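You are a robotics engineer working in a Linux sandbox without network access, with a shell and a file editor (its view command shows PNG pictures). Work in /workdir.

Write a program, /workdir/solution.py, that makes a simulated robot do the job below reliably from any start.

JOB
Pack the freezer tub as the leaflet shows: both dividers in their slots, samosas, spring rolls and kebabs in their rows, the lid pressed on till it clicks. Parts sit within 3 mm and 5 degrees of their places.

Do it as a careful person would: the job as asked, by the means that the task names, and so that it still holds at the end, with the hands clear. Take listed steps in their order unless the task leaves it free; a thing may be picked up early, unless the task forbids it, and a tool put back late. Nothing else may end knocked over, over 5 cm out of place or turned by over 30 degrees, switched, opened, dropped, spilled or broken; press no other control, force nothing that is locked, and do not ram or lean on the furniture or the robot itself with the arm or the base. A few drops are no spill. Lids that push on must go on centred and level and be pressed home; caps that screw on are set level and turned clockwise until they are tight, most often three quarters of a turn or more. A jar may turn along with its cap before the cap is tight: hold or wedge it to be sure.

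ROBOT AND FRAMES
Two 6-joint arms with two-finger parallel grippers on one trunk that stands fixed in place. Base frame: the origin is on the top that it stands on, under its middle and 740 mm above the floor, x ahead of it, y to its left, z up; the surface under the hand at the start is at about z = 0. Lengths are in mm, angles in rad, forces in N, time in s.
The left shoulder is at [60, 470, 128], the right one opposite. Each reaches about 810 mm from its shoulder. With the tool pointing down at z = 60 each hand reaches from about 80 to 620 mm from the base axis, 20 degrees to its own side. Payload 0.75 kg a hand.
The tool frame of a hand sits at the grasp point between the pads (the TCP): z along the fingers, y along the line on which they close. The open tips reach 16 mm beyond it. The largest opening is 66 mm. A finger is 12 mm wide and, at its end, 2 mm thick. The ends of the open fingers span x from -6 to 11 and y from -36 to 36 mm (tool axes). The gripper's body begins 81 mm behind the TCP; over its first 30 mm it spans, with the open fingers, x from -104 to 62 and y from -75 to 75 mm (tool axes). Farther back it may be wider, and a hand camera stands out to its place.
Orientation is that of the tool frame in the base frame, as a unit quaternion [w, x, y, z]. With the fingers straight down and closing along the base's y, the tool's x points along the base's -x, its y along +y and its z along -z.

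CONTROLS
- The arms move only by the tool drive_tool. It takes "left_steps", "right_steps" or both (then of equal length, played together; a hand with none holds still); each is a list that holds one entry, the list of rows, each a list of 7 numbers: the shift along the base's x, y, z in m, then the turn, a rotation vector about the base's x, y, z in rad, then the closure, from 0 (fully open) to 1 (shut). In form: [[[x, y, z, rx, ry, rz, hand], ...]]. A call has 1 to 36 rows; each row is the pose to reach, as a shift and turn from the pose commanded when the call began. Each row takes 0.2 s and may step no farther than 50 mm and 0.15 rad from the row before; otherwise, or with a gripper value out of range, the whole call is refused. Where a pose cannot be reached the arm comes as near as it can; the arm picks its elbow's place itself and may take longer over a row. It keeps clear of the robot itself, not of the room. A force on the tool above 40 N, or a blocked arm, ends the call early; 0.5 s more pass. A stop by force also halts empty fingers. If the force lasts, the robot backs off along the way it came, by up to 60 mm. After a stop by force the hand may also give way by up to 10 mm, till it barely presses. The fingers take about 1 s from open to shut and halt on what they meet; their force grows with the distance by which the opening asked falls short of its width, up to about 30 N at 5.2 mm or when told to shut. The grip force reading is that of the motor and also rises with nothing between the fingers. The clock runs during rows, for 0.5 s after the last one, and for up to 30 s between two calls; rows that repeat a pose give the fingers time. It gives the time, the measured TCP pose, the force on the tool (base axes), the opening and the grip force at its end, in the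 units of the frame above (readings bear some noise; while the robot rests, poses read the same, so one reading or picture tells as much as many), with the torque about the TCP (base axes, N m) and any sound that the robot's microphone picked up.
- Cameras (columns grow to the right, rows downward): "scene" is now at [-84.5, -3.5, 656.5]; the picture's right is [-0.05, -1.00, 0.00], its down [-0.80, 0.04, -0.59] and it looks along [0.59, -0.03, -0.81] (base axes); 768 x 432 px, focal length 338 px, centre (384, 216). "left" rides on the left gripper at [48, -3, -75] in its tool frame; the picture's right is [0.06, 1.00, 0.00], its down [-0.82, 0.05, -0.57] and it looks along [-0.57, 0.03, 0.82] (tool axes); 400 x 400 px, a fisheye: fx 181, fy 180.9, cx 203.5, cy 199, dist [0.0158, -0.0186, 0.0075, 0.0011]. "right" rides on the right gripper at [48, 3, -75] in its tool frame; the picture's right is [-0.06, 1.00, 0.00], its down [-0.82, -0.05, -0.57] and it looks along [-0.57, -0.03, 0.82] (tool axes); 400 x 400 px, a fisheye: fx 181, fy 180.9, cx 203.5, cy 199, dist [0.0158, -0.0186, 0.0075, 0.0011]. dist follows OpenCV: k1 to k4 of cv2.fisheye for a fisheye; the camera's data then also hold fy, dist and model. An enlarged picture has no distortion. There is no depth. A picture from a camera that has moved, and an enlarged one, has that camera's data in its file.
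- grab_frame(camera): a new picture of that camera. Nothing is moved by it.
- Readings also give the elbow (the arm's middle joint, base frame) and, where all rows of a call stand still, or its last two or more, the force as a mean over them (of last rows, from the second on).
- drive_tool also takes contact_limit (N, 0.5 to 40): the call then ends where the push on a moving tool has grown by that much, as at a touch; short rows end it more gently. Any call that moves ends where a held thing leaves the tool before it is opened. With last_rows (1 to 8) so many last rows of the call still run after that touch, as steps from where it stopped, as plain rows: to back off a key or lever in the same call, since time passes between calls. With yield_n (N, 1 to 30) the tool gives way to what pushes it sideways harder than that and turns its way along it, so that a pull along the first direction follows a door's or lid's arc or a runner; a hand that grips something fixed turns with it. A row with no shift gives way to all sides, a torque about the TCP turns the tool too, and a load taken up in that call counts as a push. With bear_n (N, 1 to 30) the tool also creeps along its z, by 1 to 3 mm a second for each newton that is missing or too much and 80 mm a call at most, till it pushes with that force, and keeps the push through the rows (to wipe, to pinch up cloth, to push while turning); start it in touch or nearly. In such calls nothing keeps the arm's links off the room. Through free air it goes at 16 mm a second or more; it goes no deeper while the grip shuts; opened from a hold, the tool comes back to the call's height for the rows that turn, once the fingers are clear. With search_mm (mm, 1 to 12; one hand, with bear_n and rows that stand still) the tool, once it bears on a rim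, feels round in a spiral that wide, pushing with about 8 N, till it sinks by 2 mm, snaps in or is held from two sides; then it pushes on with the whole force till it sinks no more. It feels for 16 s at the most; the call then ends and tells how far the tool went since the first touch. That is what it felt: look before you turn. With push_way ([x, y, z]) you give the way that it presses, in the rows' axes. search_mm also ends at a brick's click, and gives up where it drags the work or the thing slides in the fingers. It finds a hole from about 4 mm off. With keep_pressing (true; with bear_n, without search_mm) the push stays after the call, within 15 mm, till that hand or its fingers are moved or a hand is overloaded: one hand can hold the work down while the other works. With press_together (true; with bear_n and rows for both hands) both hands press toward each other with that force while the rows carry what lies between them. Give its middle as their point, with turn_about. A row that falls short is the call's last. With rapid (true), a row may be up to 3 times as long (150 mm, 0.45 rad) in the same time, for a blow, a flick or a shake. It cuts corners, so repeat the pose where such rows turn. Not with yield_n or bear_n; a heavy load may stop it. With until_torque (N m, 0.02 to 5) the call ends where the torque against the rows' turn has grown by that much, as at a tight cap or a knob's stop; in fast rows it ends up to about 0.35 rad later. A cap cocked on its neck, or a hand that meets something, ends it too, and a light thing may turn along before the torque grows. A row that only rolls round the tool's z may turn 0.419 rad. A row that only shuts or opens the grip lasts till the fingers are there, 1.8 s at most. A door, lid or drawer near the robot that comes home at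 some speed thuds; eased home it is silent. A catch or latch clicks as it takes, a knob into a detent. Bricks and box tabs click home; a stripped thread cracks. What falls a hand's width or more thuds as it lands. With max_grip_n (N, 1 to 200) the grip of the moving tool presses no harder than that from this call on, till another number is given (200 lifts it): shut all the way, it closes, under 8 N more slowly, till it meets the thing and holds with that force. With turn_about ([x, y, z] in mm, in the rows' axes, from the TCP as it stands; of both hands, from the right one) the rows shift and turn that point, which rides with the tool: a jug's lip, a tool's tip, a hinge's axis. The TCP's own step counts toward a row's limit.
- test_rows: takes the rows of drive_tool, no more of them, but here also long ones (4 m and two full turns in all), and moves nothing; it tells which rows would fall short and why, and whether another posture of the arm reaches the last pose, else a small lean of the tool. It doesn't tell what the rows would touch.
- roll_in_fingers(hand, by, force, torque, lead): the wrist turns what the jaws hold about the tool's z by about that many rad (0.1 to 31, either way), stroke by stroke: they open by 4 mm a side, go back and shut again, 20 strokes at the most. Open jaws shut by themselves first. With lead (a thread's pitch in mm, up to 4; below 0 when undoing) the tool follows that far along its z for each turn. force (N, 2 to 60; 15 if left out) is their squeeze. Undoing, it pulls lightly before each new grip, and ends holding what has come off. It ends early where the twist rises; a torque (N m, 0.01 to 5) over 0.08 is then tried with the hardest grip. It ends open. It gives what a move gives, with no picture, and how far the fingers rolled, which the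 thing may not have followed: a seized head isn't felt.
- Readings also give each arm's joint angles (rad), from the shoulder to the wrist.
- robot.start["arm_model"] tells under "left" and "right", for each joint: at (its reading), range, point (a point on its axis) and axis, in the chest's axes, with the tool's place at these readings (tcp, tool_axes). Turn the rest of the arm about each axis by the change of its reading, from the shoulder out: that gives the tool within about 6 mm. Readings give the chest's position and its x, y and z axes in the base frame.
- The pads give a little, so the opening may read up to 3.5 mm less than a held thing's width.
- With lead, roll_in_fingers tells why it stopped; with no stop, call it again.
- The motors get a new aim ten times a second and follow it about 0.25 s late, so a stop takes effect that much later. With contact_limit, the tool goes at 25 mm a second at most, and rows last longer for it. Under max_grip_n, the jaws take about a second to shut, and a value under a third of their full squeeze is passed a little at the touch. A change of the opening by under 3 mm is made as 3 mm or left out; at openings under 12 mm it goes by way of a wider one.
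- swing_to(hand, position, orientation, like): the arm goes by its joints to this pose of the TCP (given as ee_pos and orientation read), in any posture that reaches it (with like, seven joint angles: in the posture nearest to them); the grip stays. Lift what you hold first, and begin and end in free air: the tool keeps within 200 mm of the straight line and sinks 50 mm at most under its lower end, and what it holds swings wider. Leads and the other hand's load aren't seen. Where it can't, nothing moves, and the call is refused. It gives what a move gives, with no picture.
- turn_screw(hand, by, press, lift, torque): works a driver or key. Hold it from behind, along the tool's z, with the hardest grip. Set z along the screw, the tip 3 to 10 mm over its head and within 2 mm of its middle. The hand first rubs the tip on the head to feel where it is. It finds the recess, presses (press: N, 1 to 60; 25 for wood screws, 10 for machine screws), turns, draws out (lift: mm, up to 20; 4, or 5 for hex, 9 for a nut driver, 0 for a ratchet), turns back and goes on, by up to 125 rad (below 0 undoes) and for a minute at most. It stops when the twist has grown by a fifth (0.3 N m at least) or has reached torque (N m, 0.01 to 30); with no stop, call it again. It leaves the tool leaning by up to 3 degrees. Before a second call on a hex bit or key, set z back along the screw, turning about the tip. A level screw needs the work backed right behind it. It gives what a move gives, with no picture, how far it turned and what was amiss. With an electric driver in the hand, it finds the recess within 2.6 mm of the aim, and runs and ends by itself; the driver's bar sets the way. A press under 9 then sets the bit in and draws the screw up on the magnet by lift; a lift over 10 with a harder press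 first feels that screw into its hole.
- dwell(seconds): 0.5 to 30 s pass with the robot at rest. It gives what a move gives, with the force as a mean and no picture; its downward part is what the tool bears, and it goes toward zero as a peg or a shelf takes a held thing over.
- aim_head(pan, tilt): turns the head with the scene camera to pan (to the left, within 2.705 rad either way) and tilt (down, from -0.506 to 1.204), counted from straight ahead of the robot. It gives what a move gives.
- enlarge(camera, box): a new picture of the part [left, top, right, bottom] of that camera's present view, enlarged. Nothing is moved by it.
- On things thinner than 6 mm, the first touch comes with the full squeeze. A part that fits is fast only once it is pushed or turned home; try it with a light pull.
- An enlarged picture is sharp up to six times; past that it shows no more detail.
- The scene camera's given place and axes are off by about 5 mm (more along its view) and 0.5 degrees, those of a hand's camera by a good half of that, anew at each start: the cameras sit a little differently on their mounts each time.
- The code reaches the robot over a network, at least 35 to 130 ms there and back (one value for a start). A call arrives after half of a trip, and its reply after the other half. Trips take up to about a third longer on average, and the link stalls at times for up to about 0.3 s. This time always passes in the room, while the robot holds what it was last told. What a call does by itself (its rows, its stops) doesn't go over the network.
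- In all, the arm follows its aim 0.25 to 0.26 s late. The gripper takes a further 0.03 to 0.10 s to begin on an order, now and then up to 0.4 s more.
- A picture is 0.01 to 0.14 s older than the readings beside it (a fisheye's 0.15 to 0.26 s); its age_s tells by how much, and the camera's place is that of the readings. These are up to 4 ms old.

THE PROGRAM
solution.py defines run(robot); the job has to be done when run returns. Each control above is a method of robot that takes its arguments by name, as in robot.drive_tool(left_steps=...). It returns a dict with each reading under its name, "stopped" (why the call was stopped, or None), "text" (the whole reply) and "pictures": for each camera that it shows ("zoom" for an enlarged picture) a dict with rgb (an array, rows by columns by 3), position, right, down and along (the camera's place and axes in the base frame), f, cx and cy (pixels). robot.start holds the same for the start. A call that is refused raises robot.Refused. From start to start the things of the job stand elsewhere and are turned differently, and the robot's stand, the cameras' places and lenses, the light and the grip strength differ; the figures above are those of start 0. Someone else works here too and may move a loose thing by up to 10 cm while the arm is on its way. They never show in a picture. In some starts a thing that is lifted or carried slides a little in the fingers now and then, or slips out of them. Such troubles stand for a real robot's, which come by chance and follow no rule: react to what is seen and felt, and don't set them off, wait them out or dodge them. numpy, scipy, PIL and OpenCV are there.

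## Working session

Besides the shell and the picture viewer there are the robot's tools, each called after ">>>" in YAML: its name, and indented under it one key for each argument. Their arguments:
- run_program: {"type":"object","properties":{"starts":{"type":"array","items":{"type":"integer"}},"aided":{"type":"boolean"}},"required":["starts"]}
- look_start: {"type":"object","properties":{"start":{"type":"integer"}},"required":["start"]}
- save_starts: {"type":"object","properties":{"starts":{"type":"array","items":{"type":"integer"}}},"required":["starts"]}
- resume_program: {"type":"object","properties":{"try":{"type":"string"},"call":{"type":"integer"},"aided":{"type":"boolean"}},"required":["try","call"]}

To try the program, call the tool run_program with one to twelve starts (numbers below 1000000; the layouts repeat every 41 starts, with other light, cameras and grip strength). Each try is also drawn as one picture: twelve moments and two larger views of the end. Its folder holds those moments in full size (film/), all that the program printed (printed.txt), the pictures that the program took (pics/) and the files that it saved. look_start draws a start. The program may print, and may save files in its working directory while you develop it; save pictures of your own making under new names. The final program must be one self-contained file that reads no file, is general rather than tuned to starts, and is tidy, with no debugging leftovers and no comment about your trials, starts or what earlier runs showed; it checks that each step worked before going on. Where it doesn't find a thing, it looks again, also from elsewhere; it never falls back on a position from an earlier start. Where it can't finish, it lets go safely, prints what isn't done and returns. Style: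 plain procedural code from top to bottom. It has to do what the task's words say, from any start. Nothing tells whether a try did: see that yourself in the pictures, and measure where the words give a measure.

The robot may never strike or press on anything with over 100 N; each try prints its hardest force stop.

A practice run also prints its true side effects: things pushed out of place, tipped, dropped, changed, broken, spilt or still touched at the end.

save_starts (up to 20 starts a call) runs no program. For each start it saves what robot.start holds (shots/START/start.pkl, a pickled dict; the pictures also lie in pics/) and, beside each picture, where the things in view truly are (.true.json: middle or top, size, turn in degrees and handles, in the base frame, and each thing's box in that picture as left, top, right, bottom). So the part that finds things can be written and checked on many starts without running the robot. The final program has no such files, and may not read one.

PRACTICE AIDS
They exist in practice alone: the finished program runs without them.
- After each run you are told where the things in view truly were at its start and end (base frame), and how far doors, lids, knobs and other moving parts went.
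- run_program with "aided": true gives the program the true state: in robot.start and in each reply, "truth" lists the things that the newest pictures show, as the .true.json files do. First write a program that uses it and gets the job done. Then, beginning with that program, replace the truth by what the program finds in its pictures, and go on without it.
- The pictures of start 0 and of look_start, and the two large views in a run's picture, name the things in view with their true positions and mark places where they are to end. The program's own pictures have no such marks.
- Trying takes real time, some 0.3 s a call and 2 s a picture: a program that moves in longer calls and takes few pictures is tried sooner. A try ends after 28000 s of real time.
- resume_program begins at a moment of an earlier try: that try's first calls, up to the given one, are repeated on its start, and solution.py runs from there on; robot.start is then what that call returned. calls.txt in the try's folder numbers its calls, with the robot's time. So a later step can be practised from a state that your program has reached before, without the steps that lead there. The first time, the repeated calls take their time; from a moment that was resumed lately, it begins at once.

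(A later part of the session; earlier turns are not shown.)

```bash
cd /workdir && cat src/g_world.py src/h_plan.py
```

```text
# ---------------------------------------------------------------- what lies on the table
# The world is a dict with the poses of the mat, the tub, the rack and the leaflet, and the list of parts.
# A part is a dict with its kind, its pose T and the share of its outline that was seen.

def solids(world, without=None):
    """Everything but the food, as boxes."""
    boxes = TABLE_AND_ROBOT + moved_blocks(world["mat"], MAT_SLABS) + moved_blocks(world["leaflet"], LEAFLET)
    boxes += moved_blocks(world["tub"], TUB_WALLS + TUB_FITTINGS) + (moved_blocks(world["rack"], RACK) if "rack" in world else [])
    for part in world["parts"]:
        if part is not without:
            boxes += moved_blocks(part["T"], SOLIDS.get(part["kind"], []))
    return np.array(boxes)


def near(boxes, point, distance):
    return boxes[(boxes @ np.r_[point, 1]).max(1) < distance]


def ground(boxes, spots):
    """The height of the highest upright box at each spot."""
    boxes = boxes[boxes[:, 5, 2] > 0.98]
    values = np.c_[spots, np.zeros(len(spots)), np.ones(len(spots))] @ boxes.transpose(0, 2, 1)
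    return np.where(values[..., [0, 1, 3, 4]].max(2) < 0, -values[..., 5], 0).max(0)


def at_rest(world, kind, T):
    """How a food lies at T's spot and yaw: it leans on whatever is under its side, as low as it can."""
    level = flat_pose(*T[:2, 3], 0, yaw_of(T))
    grid = np.indices((91, 91)).reshape(2, -1).T - 45
    boxes = solids(world)
    boxes = near(boxes[boxes[:, 5, 3] > -100], np.r_[T[:2, 3], 10], 65)
    heights = ground(boxes, grid + T[:2, 3]).reshape(91, 91)
    under = apply(pose(level[:3, :3]), SURFACES[kind][SURFACES[kind][:, 2] < 3])
    best = np.zeros(2)
    for step in (0.2, 0.05, 0.015):
        tilts = best + step * np.array(list(itertools.product(range(-4, 5), repeat=2)))
        points = under @ spin(np.c_[tilts, np.zeros(len(tilts))]).transpose(0, 2, 1)
        cells = (points[..., :2].round().astype(int) + 45).clip(0, 90)
        lifts = (heights[cells[..., 0], cells[..., 1]] - points[..., 2]).max(1)
        choice = (lifts + 1.5 * norm(tilts, axis=1)).argmin()
        best = tilts[choice]
        if not best.any() and lifts[choice] < heights[45, 45] - under[:, 2].min() + 0.5:
            break
    return nudged(level, np.r_[0, 0, lifts[choice], best, 0])


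def with_walls(world, picture, without=None):
    """The picture, with the tub's walls and the dividers among the things that hide others."""
    walls = moved_blocks(world["tub"], TUB_WALLS)
    for part in world["parts"]:
        if part["kind"] == "divider" and part is not without:
            walls += moved_blocks(part["T"], SOLIDS["divider"])
    return dict(picture, blocks=picture["blocks"] + walls)


def framed(picture, kind, T):
    """How much of a part lies within the picture."""
    return in_view(picture, pixels_of(picture, apply(T, SHAPES[kind]))).mean()


def measure(world, picture, kind, T, error, without=None):
    """The part that lies within about error (mm) of T."""
    cue(picture, MATERIAL[kind])
    picture = with_walls(world, picture, without)
    rounds = [(error, [error, 0.7 * error, 0.5 * error]), (3, [4, 3, 2]), (1.5, [2, 1.5])]
    for spread, reaches in rounds:
        if kind in FOODS:
            T = at_rest(world, kind, T)
            tilt, yaw = 0.01 + 0.3 * tilt_of(T), 1e-4 if kind == "kebab" else spread / 30
        else:
            tilt, yaw = 0.002, spread / 120
        height = 250 / picture["range"] + 50 * tilt if kind in FOODS or picture["range"] < 300 else 0.01
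        T, share = locate([picture], outline_of(kind), T, np.array([spread, spread, height, tilt, tilt, yaw]), reaches)
        if share < 0.15:
            break
    return {"kind": kind, "T": T, "share": share * framed(picture, kind, T) ** 2}


def footprint(part):
    return apply(part["T"], SURFACES[part["kind"]][::3])[:, :2]


def distinct(parts):
    """The best seen parts, no two at one spot and no more of a kind than the leaflet lists."""
    kept = []
    for part in sorted(parts, key=lambda part: -part["share"]):
        rivals = [other for other in kept if (other["kind"] in FOODS and part["kind"] in FOODS) or other["kind"] == part["kind"]]
        if (part["share"] > 0.5 and lacking(kept, part["kind"])
                and all(norm(footprint(other) - part["T"][:2, 3], axis=1).min() > 7 for other in rivals)):
            kept.append(part)
    return kept


def lacking(parts, kind):
    return [listed for listed, _ in PLACES].count(kind) - [part["kind"] for part in parts].count(kind)


def search(world, picture, kind):
    """The parts of a kind that a picture shows anywhere."""
    height, step, count = {"lid": (MAT_TOP, 2, 1), "divider": (38, 3, 4)}.get(kind, (20, 15, 7))
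    yaws = rad(np.arange(0, 360 / SYMMETRY[kind], step))
    guesses = candidates(picture, MATERIAL[kind], SHAPES[kind], height, yaws, count, hollow=kind == "lid")
    return [measure(world, picture, kind, T, 8) for T in guesses]


def find_leaflet(picture, mat):
    """The leaflet's foot is a whitish band behind the mat."""
    y, z = np.meshgrid(np.arange(-500, 500, 2.0), np.arange(15, 60, 3.0))
    frame = mat @ pose(about_y(LEAFLET_LEAN), (LEAFLET_FOOT, 0, 0))
    white = sample(cue(picture, "mat"), pixels_of(picture, apply(frame, np.dstack([0 * y, y, z])))).mean(0)
    rise, width = np.convolve(white, [1] * 8 + [-1] * 8, "same"), int(LEAFLET_WIDTH / 2)
    return frame @ flat_pose(0, y[0, (rise[8:-8 - width] - rise[8 + width:-8]).argmax() + 8] + LEAFLET_WIDTH / 2, 0)


def in_tub(world, part):
    return (np.abs(apply(inv(world["tub"]), part["T"][:3, 3])[:2]) < [TUB_X, TUB_Y]).all()


def find_tub(robot, world):
    """Look at the tub with the scene camera, and search for it if it has been moved. Returns the picture."""
    before, contents = world["tub"], [part for part in world["parts"] if in_tub(world, part)]
    for attempt in range(3):
        picture = tub_picture(robot, world["scene"], world["tub"])
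        world["tub"], share = fit_tub(picture, world["tub"])
        if share > 0.75 or attempt == 2:
            break
        world["tub"] = search_tub(scene_picture(robot, world["scene"], apply(world["tub"], box_points((-230, 230), (-280, 280), (0,)))))
    for part in contents:
        part["T"] = world["tub"] @ inv(before) @ part["T"]
    return picture


def identify(world, pictures):
    """Find the parts again where they were; search for those that are not there."""
    parts, world["parts"] = world["parts"], []
    for kinds in (("divider",), ("lid",), FOODS):
        found = [part for part in parts if part["kind"] in kinds and part.get("seated")]
        for part in [part for part in parts if part["kind"] in kinds and not part.get("seated")]:
            picture = max(pictures, key=lambda picture: (framed(picture, part["kind"], part["T"]), picture["f"]))
            found = distinct(found + [part | measure(world, picture, part["kind"], part["T"], 4)])
        for kind, picture in itertools.product(kinds, pictures):
            if lacking([part for part in found if part["share"] > 0.65], kind):
                found = distinct(found + search(world, picture, kind))
        world["parts"] += found


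def survey(robot, world):
    pictures = [find_tub(robot, world)] + table_pictures(robot, world["scene"])
    identify(world, pictures)
    dividers = [part["T"] for part in world["parts"] if part["kind"] == "divider"]
    if len(dividers) == 2 and 25 < norm((dividers[0] - dividers[1])[:3, 3]) < 55:
        world["rack"] = flat_pose(*np.mean(dividers, 0)[:2, 3], 0, yaw_of(dividers[0]))
    return pictures


# ---------------------------------------------------------------- choosing a grasp
# A grasp is a dict: the tool's pose in the part's frame, the width between the pads and a cost.
# A move is a dict: an arm, a part, a grasp, the part's pose at both ends and the height it is let go from.

def grasps_of(kind):
    leans = lambda *angles: sorted({sign * angle for angle in angles for sign in (1, -1)})
    if kind == "divider":
        return [{"tool": pose(R, np.array([0, 0, 4]) - R @ [TIP_MIDDLE, 0, TIP]), "width": 3.0, "cost": 0.3 * abs(lean)}
                for lean in leans(0, 8) for R in [pointing_down(0, (0, rad(lean)))]]
    if kind == "lid":
        return [{"tool": pose(R, np.array([0, 0, 16]) - R @ [TIP_MIDDLE, 0, TIP]), "width": 16.0, "cost": 0.06 * abs(lean)}
                for lean in leans(0, 8, 16, 24) for R in [about_z(np.pi / 2) @ pointing_down(0, (0, rad(lean)))]]
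    grasps = []
    for yaw, sideways, forward in itertools.product((90, -90) if kind == "samosa" else (0,), leans(0, 4, 8, 14, 20), leans(0, 8, 16, 24, 32)):
        R = about_z(rad(yaw)) @ pointing_down(0, rad([sideways, forward]))
        points = SURFACES[kind] @ R
        points = points[np.abs(points[:, 0]) < 5]
        touches = np.array([points[side * points[:, 1] > (side * points[:, 1]).max() - 0.3].mean(0) for side in (1, -1)])
        for bite, risk in ((4, 0), (2.5, 1), (1, 3), (-1, 8)):
            tips = np.array([0, touches[:, 1].mean(), touches[:, 2].max() + bite])
            grasps.append({"tool": pose(R, R @ (tips - [TIP_MIDDLE, 0, TIP])), "width": np.ptp(points[:, 1]),
                           "cost": risk + 0.2 * abs(sideways) + 0.06 * abs(forward)})
    return grasps


GRASPS = {kind: sorted(grasps_of(kind), key=lambda grasp: grasp["cost"]) for kind in SHAPES}
PICK_PLAY, TIGHT_PLAY, RELEASE_PLAY = 9.0, 6.0, 3.5
PUSH_OPENING = 20.0


def surroundings(world, T, without):
    """The boxes and points that a hand at T has to clear. Thin walls count as thick on their far side."""
    boxes = near(solids(world, without), T[:3, 3], 170)
    boxes[..., 3] -= 25 * (np.roll(boxes @ T[:, 3], 3, axis=1) > 0)
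    cloud = np.vstack([[0, 0, -1000]] + [apply(part["T"], SURFACES[part["kind"]]) for part in world["parts"] if part is not without])
    return boxes, cloud[(norm(cloud - T[:3, 3], axis=1) < 85) | (cloud[:, 2] < -500)]


def clearance(around, tool, opening):
    boxes, cloud = around
    finger = FINGER_EDGES + [0, opening / 2, 0]
    hand = apply(tool, np.vstack([finger, finger * [1, -1, 1], BODY]))
    cloud = apply(inv(tool), cloud)
    cloud[:, 1] = np.abs(cloud[:, 1]) - opening / 2
    return min((boxes[..., :3] @ hand.T + boxes[..., 3:]).max(1).min(), (FINGER[:, :3] @ cloud.T + FINGER[:, 3:]).max(0).min())


def strain(arm, tool):
    """What it costs an arm to work at this pose and to rise from it; infinite where it cannot."""
    q = joints_for(arm, raised(tool, 45))
    if not ((q > JOINT_LOW + 0.15).all() and (q < JOINT_HIGH - 0.15).all() and q[2] > 0.53 and q[4] > 0.4):
        return np.inf
    rail = apply(raised(forward(arm["name"], q), -45), RAIL)
    to_shoulder = norm((rail - SHOULDER[arm["name"]])[:, :2], axis=1).min()
    return 3 * max(0, 0.85 - q[2]) + 0.5 * max(0, abs(q[5]) - 1.7) + 0.6 * tilt_of(tool) + 0.6 * max(0, 114 - to_shoulder)


def best_stance(arm, around, kind, T, grasp, play, drops, limit):
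    """Of a part's equivalent poses at T and the heights above them, the cheapest for this grasp."""
    best = (limit, None, None)
    for turn in range(SYMMETRY[kind]):
        turned = T @ flat_pose(0, 0, 0, turn * 2 * np.pi / SYMMETRY[kind])
        effort = strain(arm, turned @ grasp["tool"])
        for drop in drops:
            cost = effort + 0.6 * (drop - drops[0])
            if cost >= best[0]:
                break
            gap = clearance(around, raised(turned @ grasp["tool"], drop), min(FULL_OPENING, grasp["width"] + play))
            cost += 2.5 * max(0, 2 - gap) + 10 * max(0, -1 - gap)
            if cost < best[0]:
                best = (cost, turned, drop)
    return best


def plan_move(world, arms, part, goal, limit=25):
    """The cheapest way for one of the arms to take a part to the goal, or None."""
    kind, best = part["kind"], None
    play = TIGHT_PLAY if in_tub(world, part) else PICK_PLAY
    at_start, at_goal = surroundings(world, part["T"], part), surroundings(world, goal, part)
    drops = (1, 2.5, 4, 6, 8) if kind in FOODS else (0,)
    arms = [arm for arm in arms if all(norm(T[:2, 3] - SHOULDER[arm["name"]][:2]) < 700 for T in (part["T"], goal))]
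    for grasp, arm in itertools.product(GRASPS[kind], arms):
        cost = grasp["cost"] + 3 * part.get("failed", []).count(id(grasp))
        taking, start, _ = best_stance(arm, at_start, kind, part["T"], grasp, play, (0,), limit - cost)
        if start is not None:
            leaving, end, drop = best_stance(arm, at_goal, kind, goal, grasp, RELEASE_PLAY, drops, limit - cost - taking)
            if end is not None:
                limit = cost + taking + leaving
                best = {"arm": arm, "part": part, "grasp": grasp, "start": start, "goal": end, "drop": drop,
                        "opening": min(FULL_OPENING, max(14, grasp["width"] + play)), "cost": limit}
    return best


def plan_push(world, arms, part, goal):
    """How to push a samosa straight ahead to the goal, with both fingertips behind it, or None."""
    start = part["T"] @ flat_pose(0, 0, 0, yaw_of(goal) - yaw_of(part["T"]) - wrap(yaw_of(goal) - yaw_of(part["T"]), 2 * np.pi / 3))
    around, moves = surroundings(world, start, part), []
    for arm, sideways, forward in itertools.product(arms, (-8, -4, 0, 4, 8), (0, 8, 16, 24)):
        R = pointing_down(0, rad([sideways, -forward]))
        fingers = (np.vstack([FINGER_EDGES, FINGER_EDGES * [1, -1, 1]]) + np.repeat([[0, 1, 0], [0, -1, 0]], len(FINGER_EDGES), 0) * PUSH_OPENING / 2) @ R.T
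        height = -3 - fingers[:, 2].min()
        back = SHAPES["samosa"][:, 0].min() - fingers[fingers[:, 2] + height < 3, 0].max()
        tool = pose(R, (back, -TIP * R[1, 2], height))
        gap = min(clearance(around, T @ tool, PUSH_OPENING) for T in (start @ flat_pose(-5, 0, 0), goal))
        cost = strain(arm, goal @ tool) + 0.5 * abs(sideways) + 0.05 * forward + 2.5 * max(0, 2 - gap)
        moves.append({"arm": arm, "part": part, "grasp": {"tool": tool}, "start": start, "goal": goal, "cost": cost, "push": True})
    return min([move for move in moves if move["cost"] < 15], key=lambda move: move["cost"], default=None)


def free_spots(world, part, yaw):
    """Level places for a food near the robot, where both arms reach; the handiest first."""
    others = cKDTree(np.vstack([[0, 1000]] + [footprint(other) for other in world["parts"] if other is not part]))
    boxes = solids(world)
    for x, y in sorted(itertools.product(range(105, 270, 15), range(-140, 141, 20)), key=lambda spot: 0.4 * abs(spot[0] - 130) + abs(spot[1])):
        under = apply(flat_pose(x, y, 0, yaw), 1.2 * SURFACES[part["kind"]][::4])[:, :2]
        heights = ground(boxes, under)
        if np.ptp(heights) < 0.5 and heights.max() < 21 and others.query(under)[0].min() > 12:
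            yield flat_pose(x, y, heights.max() - SHAPES[part["kind"]][:, 2].min(), yaw)


def plan_relay(world, arms, part, goal):
    """A move to a free spot from which the food is easy to take to the goal; its cost counts both moves."""
    best = None
    for spot in itertools.islice(free_spots(world, part, yaw_of(goal)), 0, 30, 3):
        resting = dict(part, T=spot, failed=[])
        second = plan_move(dict(world, parts=[resting if other is part else other for other in world["parts"]]), arms, resting, goal)
        first = second and plan_move(world, arms, part, spot)
        if first and (not best or first["cost"] + second["cost"] < best["cost"]):
            best = dict(first, cost=first["cost"] + second["cost"], onward=second["cost"], drop=first["drop"] + 1, aside=True)
            if best["cost"] < 12:
                break
    return best
```

```bash
cd /workdir && cat src/i_act.py src/j_run.py; cat tap.py cmp.py build.sh nt.sh ed.py
```

```text
# ---------------------------------------------------------------- taking a part and putting it down

SQUEEZE = {"divider": 200, "lid": 200, "samosa": 3, "spring roll": 3, "kebab": 3}
VIEW = {"divider": (30, 20, -60), "lid": (35, 0, -110)}
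HELD_SPREAD = dict.fromkeys(FOODS, (3, 0.5, 2, 0.02, 0.04, 0.04, 0.03)) | {
    "divider": (0.3, 0.5, 0.3, 0.006, 0.02, 0.015, 0.2), "lid": (2, 1, 2, 0.02, 0.04, 0.02, 1e-4)}


def part_picture(robot, arm, kind, T, margin):
    if kind not in FOODS:
        return hand_picture(robot, arm)
    return close_up(robot, arm, apply(T, SHAPES[kind] * (1 + margin / 25)))


def sight_part(robot, world, move):
    """Hover over a part and measure it by the reckoning of that arm. None if it is not there."""
    arm, part, T = move["arm"], move["part"], move["start"]
    view = T @ move["grasp"]["tool"] @ flat_pose(*VIEW.get(part["kind"], (0, 0, -55)))
    if not travel(robot, arm, within_reach(arm, view, 590)):
        return None
    picture = part_picture(robot, arm, part["kind"], T, 20)
    seen = measure(world, picture, part["kind"], T, 9, part)
    note("  seen", seen["share"], difference(seen["T"], T) * DEG); show("seen", picture, part["kind"], seen["T"])  #D
    turn = 0 if part["kind"] == "kebab" else yaw_of(seen["T"]) - yaw_of(T)
    return pose(about_z(turn) @ T[:3, :3], seen["T"][:3, 3]) if seen["share"] > 0.55 else None


def approach(robot, arm, tool):
    """Bring the fingers down to a pose along the tool's axis; they do not go on while they are off that line."""
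    if (follow(robot, arm, straight(arm, backed(tool, 28))) and settle(robot, arm, backed(tool, 28), 1.5, 3.0, 3)
            and follow(robot, arm, straight(arm, backed(tool, 1), 7))):
        settle(robot, arm, tool, 0.8, 1.0, 3)
    miss = difference(tool, arm["tool"])
    note("  approach", miss * DEG)  #D
    return not arm["stopped"] and norm(miss[:2]) < 2.2 and abs(miss[2]) < 3.5


def let_go(robot, move, opening):
    arm = move["arm"]
    set_opening(robot, arm, min(FULL_OPENING, opening), rows=3)
    follow(robot, arm, straight(arm, backed(arm["tool"], 55), 8))


def take(robot, world, move):
    """Grasp a part and lift it; the move then holds the part's pose in the tool's frame."""
    arm, grasp = move["arm"], move["grasp"]
    T = sight_part(robot, world, move)
    if T is None:
        return False
    set_opening(robot, arm, move["opening"], rows=2)
    if approach(robot, arm, T @ grasp["tool"]):
        set_opening(robot, arm, 0, SQUEEZE[move["part"]["kind"]], rows=3)
        note("  gripped", arm["opening"], "of", grasp["width"], arm["reply"][arm["name"] + "_grasp_force"])  #D
        if abs(arm["opening"] - grasp["width"] + 1.5) < 4.5 + 0.05 * grasp["width"]:
            move["origin"], move["held"] = arm["tool"], inv(arm["tool"]) @ T
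            move["held"][1, 3] = inv(grasp["tool"])[1, 3]
            follow(robot, arm, straight(arm, raised(arm["tool"], 45)))
            return True
    let_go(robot, move, move["opening"])
    return False


def sight_tub(picture, world):
    """What carries a pose in the world over to the reckoning of the arm that took this picture of the tub, or None."""
    spread, tub = np.array([3, 3, 1.5, 0.005, 0.005, 0.012]), world["tub"]
    foods = [block(apply(part["T"], SHAPES[part["kind"]])) for part in world["parts"] if part["kind"] in FOODS and in_tub(world, part)]
    picture = dict(picture, blocks=picture["blocks"] + foods)
    views, places = [(picture, tub_outline)], [tub]
    for part in world["parts"]:
        if part["kind"] == "divider" and part.get("seated"):
            views.append((with_walls(world, picture, part), outline_of("divider")))
            places.append(min((tub @ place for _, place in PLACES[:2]), key=lambda T: norm((T - part["T"])[:3, 3])))
    x, share = align(views, lambda x: [inv(nudged(picture["eye"], x * spread)) @ T for T in places], np.zeros(6), (7, 5, 3, 2, 1.5))
    note("  tub", share, difference(picture["eye"] @ inv(nudged(picture["eye"], x * spread)) @ tub, tub) * DEG); show("tub", picture, "tub", picture["eye"] @ inv(nudged(picture["eye"], x * spread)) @ tub)  #D
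    return picture["eye"] @ inv(nudged(picture["eye"], x * spread)) if share > 0.5 else None


def sight_held(picture, arm, kind, held):
    """A held part's pose in the tool's frame: it may have slid and turned between the pads, which squash a food."""
    camera, spread = inv(arm["mount"]), np.array(HELD_SPREAD[kind])
    squash = min(1.0, (arm["opening"] + 0.5) / np.ptp(apply(held, SHAPES[kind])[:, 1])) if kind in FOODS else 1.0
    if kind == "divider":
        pitched = [nudged(held, [0, 0, 0, 0, pitch, 0]) for pitch in rad(np.arange(-14, 14.1, 0.5))]
        ends = np.dstack(np.meshgrid(np.r_[100:107:2, 112:119:2] * -np.sign(held[0, 0]), np.arange(-3, 3.1), 18.0))
        teal = [sample(cue(picture, "teal"), project(picture, apply(camera @ T, ends))).max(0) for T in pitched]
        held = pitched[np.argmax(np.array(teal) @ np.repeat([1, -1], 4))]

    def placed(x):
        return [camera @ np.diag([1, squash + x[6] * spread[6], 1, 1]) @ nudged(held, x[:6] * spread[:6])]

    x, share = align([(picture, outline_of(kind))], placed, np.zeros(7), (8, 6, 4, 3, 2, 1.5, 1))
    return nudged(held, x[:6] * spread[:6]), share


def line_up(robot, world, move, height):
    """Hover above the goal and look at the tub and the held part. Returns the goal by the arm's reckoning, or None."""
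    arm, kind = move["arm"], move["part"]["kind"]
    for _ in range(2):
        if arm["stopped"] or not travel(robot, arm, raised(move["goal"] @ inv(move["held"]), height), 110 if kind in FOODS else 125):
            return None
        picture = hand_picture(robot, arm)
        close = part_picture(robot, arm, kind, arm["tool"] @ move["held"], 10) if kind in FOODS else picture
        before = move["held"]  #D
        move["held"], share = sight_held(close, arm, kind, move["held"])
        note("  held", share, difference(move["held"], before) * DEG, arm["opening"]); show("held", close, kind, arm["tool"] @ move["held"])  #D
        if share < 0.3:
            return None
        if move.get("aside"):
            return move["goal"]
        if kind in FOODS:
            picture["blocks"] += [block(apply(arm["tool"] @ move["held"], SHAPES[kind]))]
        shift = sight_tub(picture, world)
        if shift is not None:
            return shift @ move["goal"]
        place = inv(world["tub"]) @ move["goal"]
        travel(robot, arm, pose(arm["tool"][:3, :3], (330, SIDE[arm["name"]] * 400, 200)))
        find_tub(robot, world)
        move["goal"] = world["tub"] @ place
    return None


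def put_food(robot, world, move):
    arm, kind = move["arm"], move["part"]["kind"]
    goal = line_up(robot, world, move, 48)
    if goal is None:
        return False
    lying = goal @ move["grasp"]["tool"] @ move["held"]
    turn = 0 if kind == "kebab" else wrap(yaw_of(goal) - yaw_of(lying))
    lying = pose(about_z(turn) @ lying[:3, :3], goal[:3, 3])
    lying = raised(lying, apply(goal, SHAPES[kind])[:, 2].min() - apply(lying, SHAPES[kind])[:, 2].min() + move["drop"])
    tool = lying @ inv(move["held"])
    above = raised(tool, 46 - move["drop"])
    if not follow(robot, arm, straight(arm, above) + straight(arm, raised(tool, 1), 8, above)):
        return False
    settle(robot, arm, tool)
    note("  release", difference(tool, arm["tool"]) * DEG, "tilt", np.degrees(tilt_of(lying)), arm["force"])  #D
    let_go(robot, move, max(arm["opening"], move["grasp"]["width"]) + RELEASE_PLAY)
    return True


def put_divider(robot, world, move):
    """Wriggle a divider into its slots; one that stands on a rail keeps the hand from going down."""
    arm = move["arm"]
    for attempt in range(4):
        goal = line_up(robot, world, move, 50)
        if goal is None:
            break
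        tool = goal @ inv(move["held"])
        follow(robot, arm, straight(arm, raised(tool, 42), 4))
        settle(robot, arm, raised(tool, 41))
        note("  hover", difference(raised(tool, 41), arm["tool"]) * DEG, rel("teal divider"))  #D
        if wriggle(robot, arm, tool, 39, 23, 2.2 + 0.6 * attempt, 4) and follow(robot, arm, straight(arm, raised(tool, -4), 4)):
            note("  down", difference(tool, arm["tool"]) * DEG, arm["force"], rel("teal divider"))  #D
            if (arm["tool"] - tool)[2, 3] < 11:
                let_go(robot, move, 14)
                return True
        follow(robot, arm, straight(arm, raised(tool, 55), 8))
    return False


def put_lid(robot, world, move):
    """Lay the lid on the rim and press on its knob, harder and harder, till it snaps on."""
    arm = move["arm"]
    for attempt in range(3):
        goal = line_up(robot, world, move, 44)
        if goal is None:
            break
        tool, arm["heard"] = goal @ inv(move["held"]), ""
        follow(robot, arm, straight(arm, raised(tool, 13), 6))
        settle(robot, arm, raised(tool, 12))
        note("  hover", difference(raised(tool, 12), arm["tool"]) * DEG, rel("clear lid"))  #D
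        wriggle(robot, arm, tool, 11, 0, 1.5 * attempt, 1 + attempt)
        for depth in range(7, 32, 4):
            if arm["heard"] or not follow(robot, arm, straight(arm, raised(tool, -depth), 3)):
                break
            note("  down", depth, difference(tool, arm["tool"]) * DEG, arm["force"], rel("clear lid"))  #D
        if "snap" in arm["heard"] or "click" in arm["heard"]:
            follow(robot, arm, [arm["q"]])
            let_go(robot, move, 30)
            return True
        follow(robot, arm, straight(arm, raised(tool, 45), 6))
    return False


def put_back(robot, move):
    """Return a part that could not be placed to where it was taken from."""
    arm, kind = move["arm"], move["part"]["kind"]
    if kind == "divider" or arm["opening"] > move["grasp"]["width"] / 2:
        travel(robot, arm, raised(move["origin"], 45))
        wriggle(robot, arm, move["origin"], 40, 2, 2.5 if kind == "divider" else 0, 3)
        let_go(robot, move, move["opening"])


def push(robot, world, move):
    """Slide a samosa to its goal."""
    arm, grasp = move["arm"], move["grasp"]["tool"]
    start = sight_part(robot, world, move)
    shift = None if start is None else sight_tub(hand_picture(robot, arm), world)
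    if shift is None:
        return False
    goal = shift @ move["goal"]
    ahead = apply(inv(goal), start[:3, 3])
    set_opening(robot, arm, PUSH_OPENING, rows=3)
    done = approach(robot, arm, goal @ flat_pose(ahead[0] - 5, ahead[1], 0) @ grasp)
    if done:
        follow(robot, arm, straight(arm, goal @ flat_pose(-1, 0, 0) @ grasp, 2.5))
        settle(robot, arm, goal @ grasp, 0.6, 2.0, 3)
        note("  pushed", difference(goal @ grasp, arm["tool"]) * DEG)  #D
        follow(robot, arm, straight(arm, goal @ flat_pose(-4, 0, 1) @ grasp, 3))
    let_go(robot, move, PUSH_OPENING)
    return done


def inspect(robot, world, move):
    """Measure a part that has just been put into the tub with the hand's camera."""
    arm, part = move["arm"], move["part"]
    if part["kind"] not in FOODS:
        follow(robot, arm, straight(arm, within_reach(arm, backed(arm["tool"], 25), 590)))
    set_opening(robot, arm, FULL_OPENING, rows=3)
    picture = hand_picture(robot, arm)
    shift = sight_tub(picture, world)
    if shift is None:
        return
    if part["kind"] in FOODS:
        picture = part_picture(robot, arm, part["kind"], shift @ part["T"], 15)
    picture = dict(picture, eye=inv(shift) @ picture["eye"], blocks=moved_blocks(inv(shift), picture["blocks"]))
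    seen = measure(world, picture, part["kind"], part["T"], 6, part)
    note("  inspect", seen["share"], difference(seen["T"], part["T"]) * DEG); show("inspect", picture, part["kind"], seen["T"])  #D
    if seen["share"] > 0.5:
        part["T"], part["inspected"] = seen["T"], inv(world["tub"]) @ seen["T"]


def park(robot, arm):
    travel(robot, arm, rest_pose(arm))
    set_opening(robot, arm, FULL_OPENING)
    swing(robot, arm, rest_pose(arm))


def carry_out(robot, world, move):
    """Make a move and go out of the scene camera's way. A grasp that fails is marked, so that another is tried."""
    part, kind = move["part"], move["part"]["kind"]
    if move.get("push"):
        done = push(robot, world, move)
    else:
        done = take(robot, world, move) and {"divider": put_divider, "lid": put_lid}.get(kind, put_food)(robot, world, move)
    if done:
        part.update(T=move["goal"], failed=[], inspected=None, seated=kind not in FOODS)
        if not move.get("aside"):
            inspect(robot, world, move)
    else:
        part["failed"] = part.get("failed", []) + [id(move["grasp"])]
        if "held" in move:
            put_back(robot, move)
    park(robot, move["arm"])
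    return done


# ---------------------------------------------------------------- the job

SHORT_OF_WALL = 15.0


def offset(kind, T, place):
    """How far a pose is from a place: in mm, where an angle counts as the same share of the tolerance."""
    turn = 0 if kind == "kebab" else wrap(yaw_of(T) - yaw_of(place), 2 * np.pi / SYMMETRY[kind])
    return max(norm((T - place)[:2, 3]), abs(T[2, 3] - place[2, 3]) / 1.5, np.degrees(max(abs(turn), tilt_of(T) / 2)) * 3 / 5)


def misplacement(world, part, place):
    """How far a part is from a place in the tub. The hand's close look counts while the scene camera bears it out."""
    now, inspected = inv(world["tub"]) @ part["T"], part.get("inspected")
    if inspected is not None and offset(part["kind"], now, inspected) < 3:
        now = nudged(now, difference(inspected, now) * [0.5, 0.5, 0.5, 0, 0, 0]) if offset(part["kind"], now, inspected) else now
    return offset(part["kind"], now, place)


def open_places(world, tries):
    """The numbers of the places that are not filled well, in the leaflet's order."""
    return [number for number, (kind, place) in enumerate(PLACES)
            if all(misplacement(world, part, place) > min(3.0, 2.0 + 0.3 * tries[number]) for part in world["parts"] if part["kind"] == kind)]


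def choose_move(world, arms, kind, place):
    """The next move toward filling a place: a part that is at it or astray in the tub goes before the others."""
    goal = world["tub"] @ place
    others = [world["tub"] @ other for listed, other in PLACES if listed == kind and other is not place]
    parts = [part for part in world["parts"] if part["kind"] == kind and all(offset(kind, part["T"], T) > 10 for T in others)]
    parts = sorted([part for part in parts if in_tub(world, part)], key=lambda part: offset(kind, part["T"], goal))[:1] or parts
    if kind == "samosa" and place[0, 3] > 50:
        for part in parts:
            ahead, aside = apply(inv(goal), part["T"][:3, 3])[:2]
            if -25 < ahead < -1 and abs(aside) < 2.2 and tilt_of(part["T"]) < rad(5) and (move := plan_push(world, arms, part, goal)):
                return move
        goal = goal @ flat_pose(-SHORT_OF_WALL, 0, 0)
    moves = [plan_move(world, arms, part, goal) for part in parts if tilt_of(part["T"]) < rad(8) or kind not in FOODS]
    move = min(filter(None, moves), key=lambda move: move["cost"], default=None)
    if kind in FOODS and (not move or move["cost"] > 13):
        for part in parts:
            relay = plan_relay(world, arms, part, goal)
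            if relay and (not move or relay["onward"] + 2.5 < move["cost"]):
                return relay
    return move


def run(robot):
    arms = [new_arm(robot, name) for name in SIDE]
    world = calibrate(robot, arms)
    tries = [0] * len(PLACES)
    while True:
        survey(robot, world)
        keep(arms, world); report(world, tries)  #D
        todo = open_places(world, tries)
        if not todo or tries[todo[0]] >= 8:
            break
        tries[todo[0]] += 1
        move = choose_move(world, arms, *PLACES[todo[0]])
        note_move(todo[0], move)  #D
        if move:
            carry_out(robot, world, move)
    print("Not done: " + ", ".join(PLACES[number][0] for number in todo) if todo else "The tub is packed and closed.")
    summary(world, tries)  #D


# ---- development only
import pickle,time,traceback
DEG=np.array([1,1,1,57.3,57.3,57.3])
np.set_printoptions(precision=1,suppress=True,linewidth=170)
def note(*a):
    with open('notes.txt','a') as f: print('%4d'%(len(TAP.log)-1),*[round(float(v),2) if isinstance(v,(float,np.floating)) else v for v in a],file=f)
def show(name,p,kind,T):
    im=np.ascontiguousarray(p['rgb']).copy()
    outline=tub_outline if kind=='tub' else outline_of(kind)
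    for _,e in outline(inv(p['eye'])@T):
        P=apply(T,e[:,:3]);h=hidden(p['eye'][:3,3],P,p['blocks'],1)
        for q,hh in zip(pixels_of(p,P),h):
            if abs(q).max()<3000: cv2.circle(im,tuple(int(v) for v in q.round()),1,(0,0,255) if hh else (255,0,0),-1)
    cv2.imwrite('v%04d_%s.jpg'%(len(TAP.log)-1,name),im[...,::-1])
def keep(*a):
    thin=lambda d:{k:v for k,v in d.items() if not(isinstance(v,np.ndarray) and v.size>5000 and k!='rgb')}
    arms,world=a
    arms=[dict(x,lens=dict(thin(x['lens']),rgb=np.zeros((400,400,0))),reply=TAP.thin(x['reply'])) for x in arms]
    pickle.dump((arms,dict(world,scene=dict(thin(world['scene']),rgb=np.zeros((432,768,0))))),open('state%04d.pkl'%(len(TAP.log)-1),'wb'))
class Tap:
    def __init__(s,robot): s.r=robot;s.start=robot.start;s.Refused=robot.Refused;s.log=[('start',{},s.thin(robot.start))];s.truth=robot.start.get('truth');s.n=0
    def thin(s,r): return dict(r,pictures={k:{a:b for a,b in v.items() if a!='rgb'} for k,v in r.get('pictures',{}).items()})
    def __getattr__(s,name):
        def call(**kw):
            try: r=getattr(s.r,name)(**kw)
            except s.Refused as e:
                s.log.append((name,kw,{'refused':str(e)}));raise
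            s.log.append((name,kw,s.thin(r)))
            if r.get('truth'): s.truth=r['truth']
            if r.get('pictures'): s.n+=1
            if r.get('stopped'): note('   STOPPED',r['stopped'][:110])
            for k in r:
                if k=='heard' and r[k]: note('   SOUND',r[k])
            return r
        return call
_run=run
def run(robot):
    global TAP
    TAP=Tap(robot)
    try: _run(TAP)
    except Exception: print(traceback.format_exc()[-1200:])
    finally: pickle.dump(TAP.log,open('log.pkl','wb'));print('calls',len(TAP.log),'pics',TAP.n,'cpu',round(time.process_time()))


# ---- development only
NAMES={'teal divider':'divider','clear lid':'lid','freezer tub':'tub'}
def true_T(o):
    k=NAMES.get(o['name'],o['name']);c=o['centre'];y=rad(o['yaw']);flip=o.get('tilt',0)>90
    if k=='samosa': return flat_pose(*c,y+(-1 if flip else 1)*np.pi/2)@flat_pose(-7.2,0,0)
    if k=='tub': return flat_pose(c[0],c[1],c[2]-21,y+np.pi/2)
    if k=='lid': return flat_pose(c[0],c[1],c[2]-14.5,y+np.pi/2)
    return flat_pose(*c,y)
def versus(part,truth,tub):
    tt=[true_T(o) for o in truth if o['name']=='freezer tub'];bias=(tub-tt[0])[:3,3]*[1,1,0] if tt else 0
    os_=[o for o in truth if NAMES.get(o['name'],o['name'])==part['kind']]
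    if not os_: return None
    o=min(os_,key=lambda o:norm(true_T(o)[:3,3]+bias-part['T'][:3,3]));T=true_T(o)
    dy=0 if part['kind']=='kebab' else np.degrees(wrap(yaw_of(part['T'])-yaw_of(T),2*np.pi/SYMMETRY[part['kind']]))
    return np.r_[part['T'][:3,3]-T[:3,3]-bias,dy,np.degrees(tilt_of(part['T'])),o.get('tilt',0)]
LAST={}
def true_errors():
    truth=[o for l in TAP.log[-3:] for o in l[2].get('truth',[])]
    tt=[true_T(o) for o in truth if o['name']=='freezer tub'];out={}
    for n,(kind,place) in enumerate(PLACES):
        es=[(place_error(kind,place,inv(tt[0])@true_T(o)),o.get('tilt',0)) for o in truth if tt and NAMES.get(o['name'],o['name'])==kind]
        if es: out[n]=min(es,key=lambda e:norm(e[0][:3]))
    return out
def place_error(kind,place,D): return np.r_[(D-place)[:3,3],0 if kind=='kebab' else np.degrees(wrap(yaw_of(D)-yaw_of(place),2*np.pi/SYMMETRY[kind]))]
def report(world,tries):
    te=true_errors()
    for n,(kind,place) in enumerate(PLACES):
        ps=[p for p in world['parts'] if p['kind']==kind]
        if not ps or not tries[n]: continue
        p=min(ps,key=lambda p:offset(kind,inv(world['tub'])@p['T'],place));e=place_error(kind,place,inv(world['tub'])@p['T'])
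        key=(tries[n],tuple((e/2.5).round()))
        if n in LAST and LAST[n][0]==tries[n] and norm(LAST[n][1]-e)<1.5: continue
        LAST[n]=(tries[n],e)
        note('    =',n,'true',*te.get(n,()),'scene',e,p['share'],'hand',None if p.get('inspected') is None else place_error(kind,place,p['inspected']))
    for kind in SHAPES:
        if lacking(world['parts'],kind): note('    LACKING',kind)
def note_move(n,move):
    if not move: return note('MOVE',n,PLACES[n][0],'none')
    note('MOVE',n,PLACES[n][0],move['arm']['name'],'from',move['start'][:3,3],'cost',move['cost'],'drop',move.get('drop'),'lean',np.degrees(tilt_of(move['grasp']['tool'])),*[k for k in('aside','push') if move.get(k)])
def summary(world,tries):
    te=true_errors();print('tries',''.join(map(str,tries)),'worst',max([(round(norm(e[0][:2]),1),n) for n,e in te.items()],default=0),max([(round(abs(e[0][3]),1),n) for n,e in te.items()],default=0))
def rel(name):
    """true pose of the highest such thing in the tub's frame"""
    t=[o for o in TAP.truth or [] if o['name']==name];u=[o for o in TAP.truth or [] if o['name']=='freezer tub']
    if not(t and u): return None
    o=max(t,key=lambda o:(o['centre'][0]>300,o['centre'][2],-o['centre'][1]))
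    return np.r_[(inv(true_T(u[0]))@true_T(o))[:3,3],wrap(o['yaw']-u[0]['yaw'],90),o['tilt']],np.array(u[0]['centre'][:2]+[u[0]['yaw']])
#!/bin/sh
# build.sh [extra files]  -> solution.py
cd /workdir && cat src/[a-z]_*.py "$@" > solution.py && python -m py_compile solution.py
#!/bin/sh
# nt.sh run start [grep pattern]
sed -E 's/array\(//g; s/\.0\b//g; s/([0-9])\. /\1 /g; s/([0-9])\.\]/\1]/g; s/([0-9])\.,/\1,/g; s/,//g; s/ +/ /g; s/\[ /[/g; s/ \]/]/g; s/-0([] ])/0\1/g; s/[()]//g' /workdir/runs/$1_start$2/notes.txt | grep -E "${3:-.}" | cut -c1-${4:-170}
def sub(f,a,b,n=1):
    f='/workdir/src/'+f if not f.startswith('/') else f
    s=open(f).read();assert s.count(a)==n,(f,a,s.count(a));open(f,'w').write(s.replace(a,b))
def cut(f,a,b,new):
    """replace from the start of a up to (not including) b"""
    f='/workdir/src/'+f if not f.startswith('/') else f
    s=open(f).read();assert s.count(a)==1,(f,a,s.count(a));i=s.index(a);j=s.index(b,i+1) if b else len(s);open(f,'w').write(s[:i]+new+s[j:])
```

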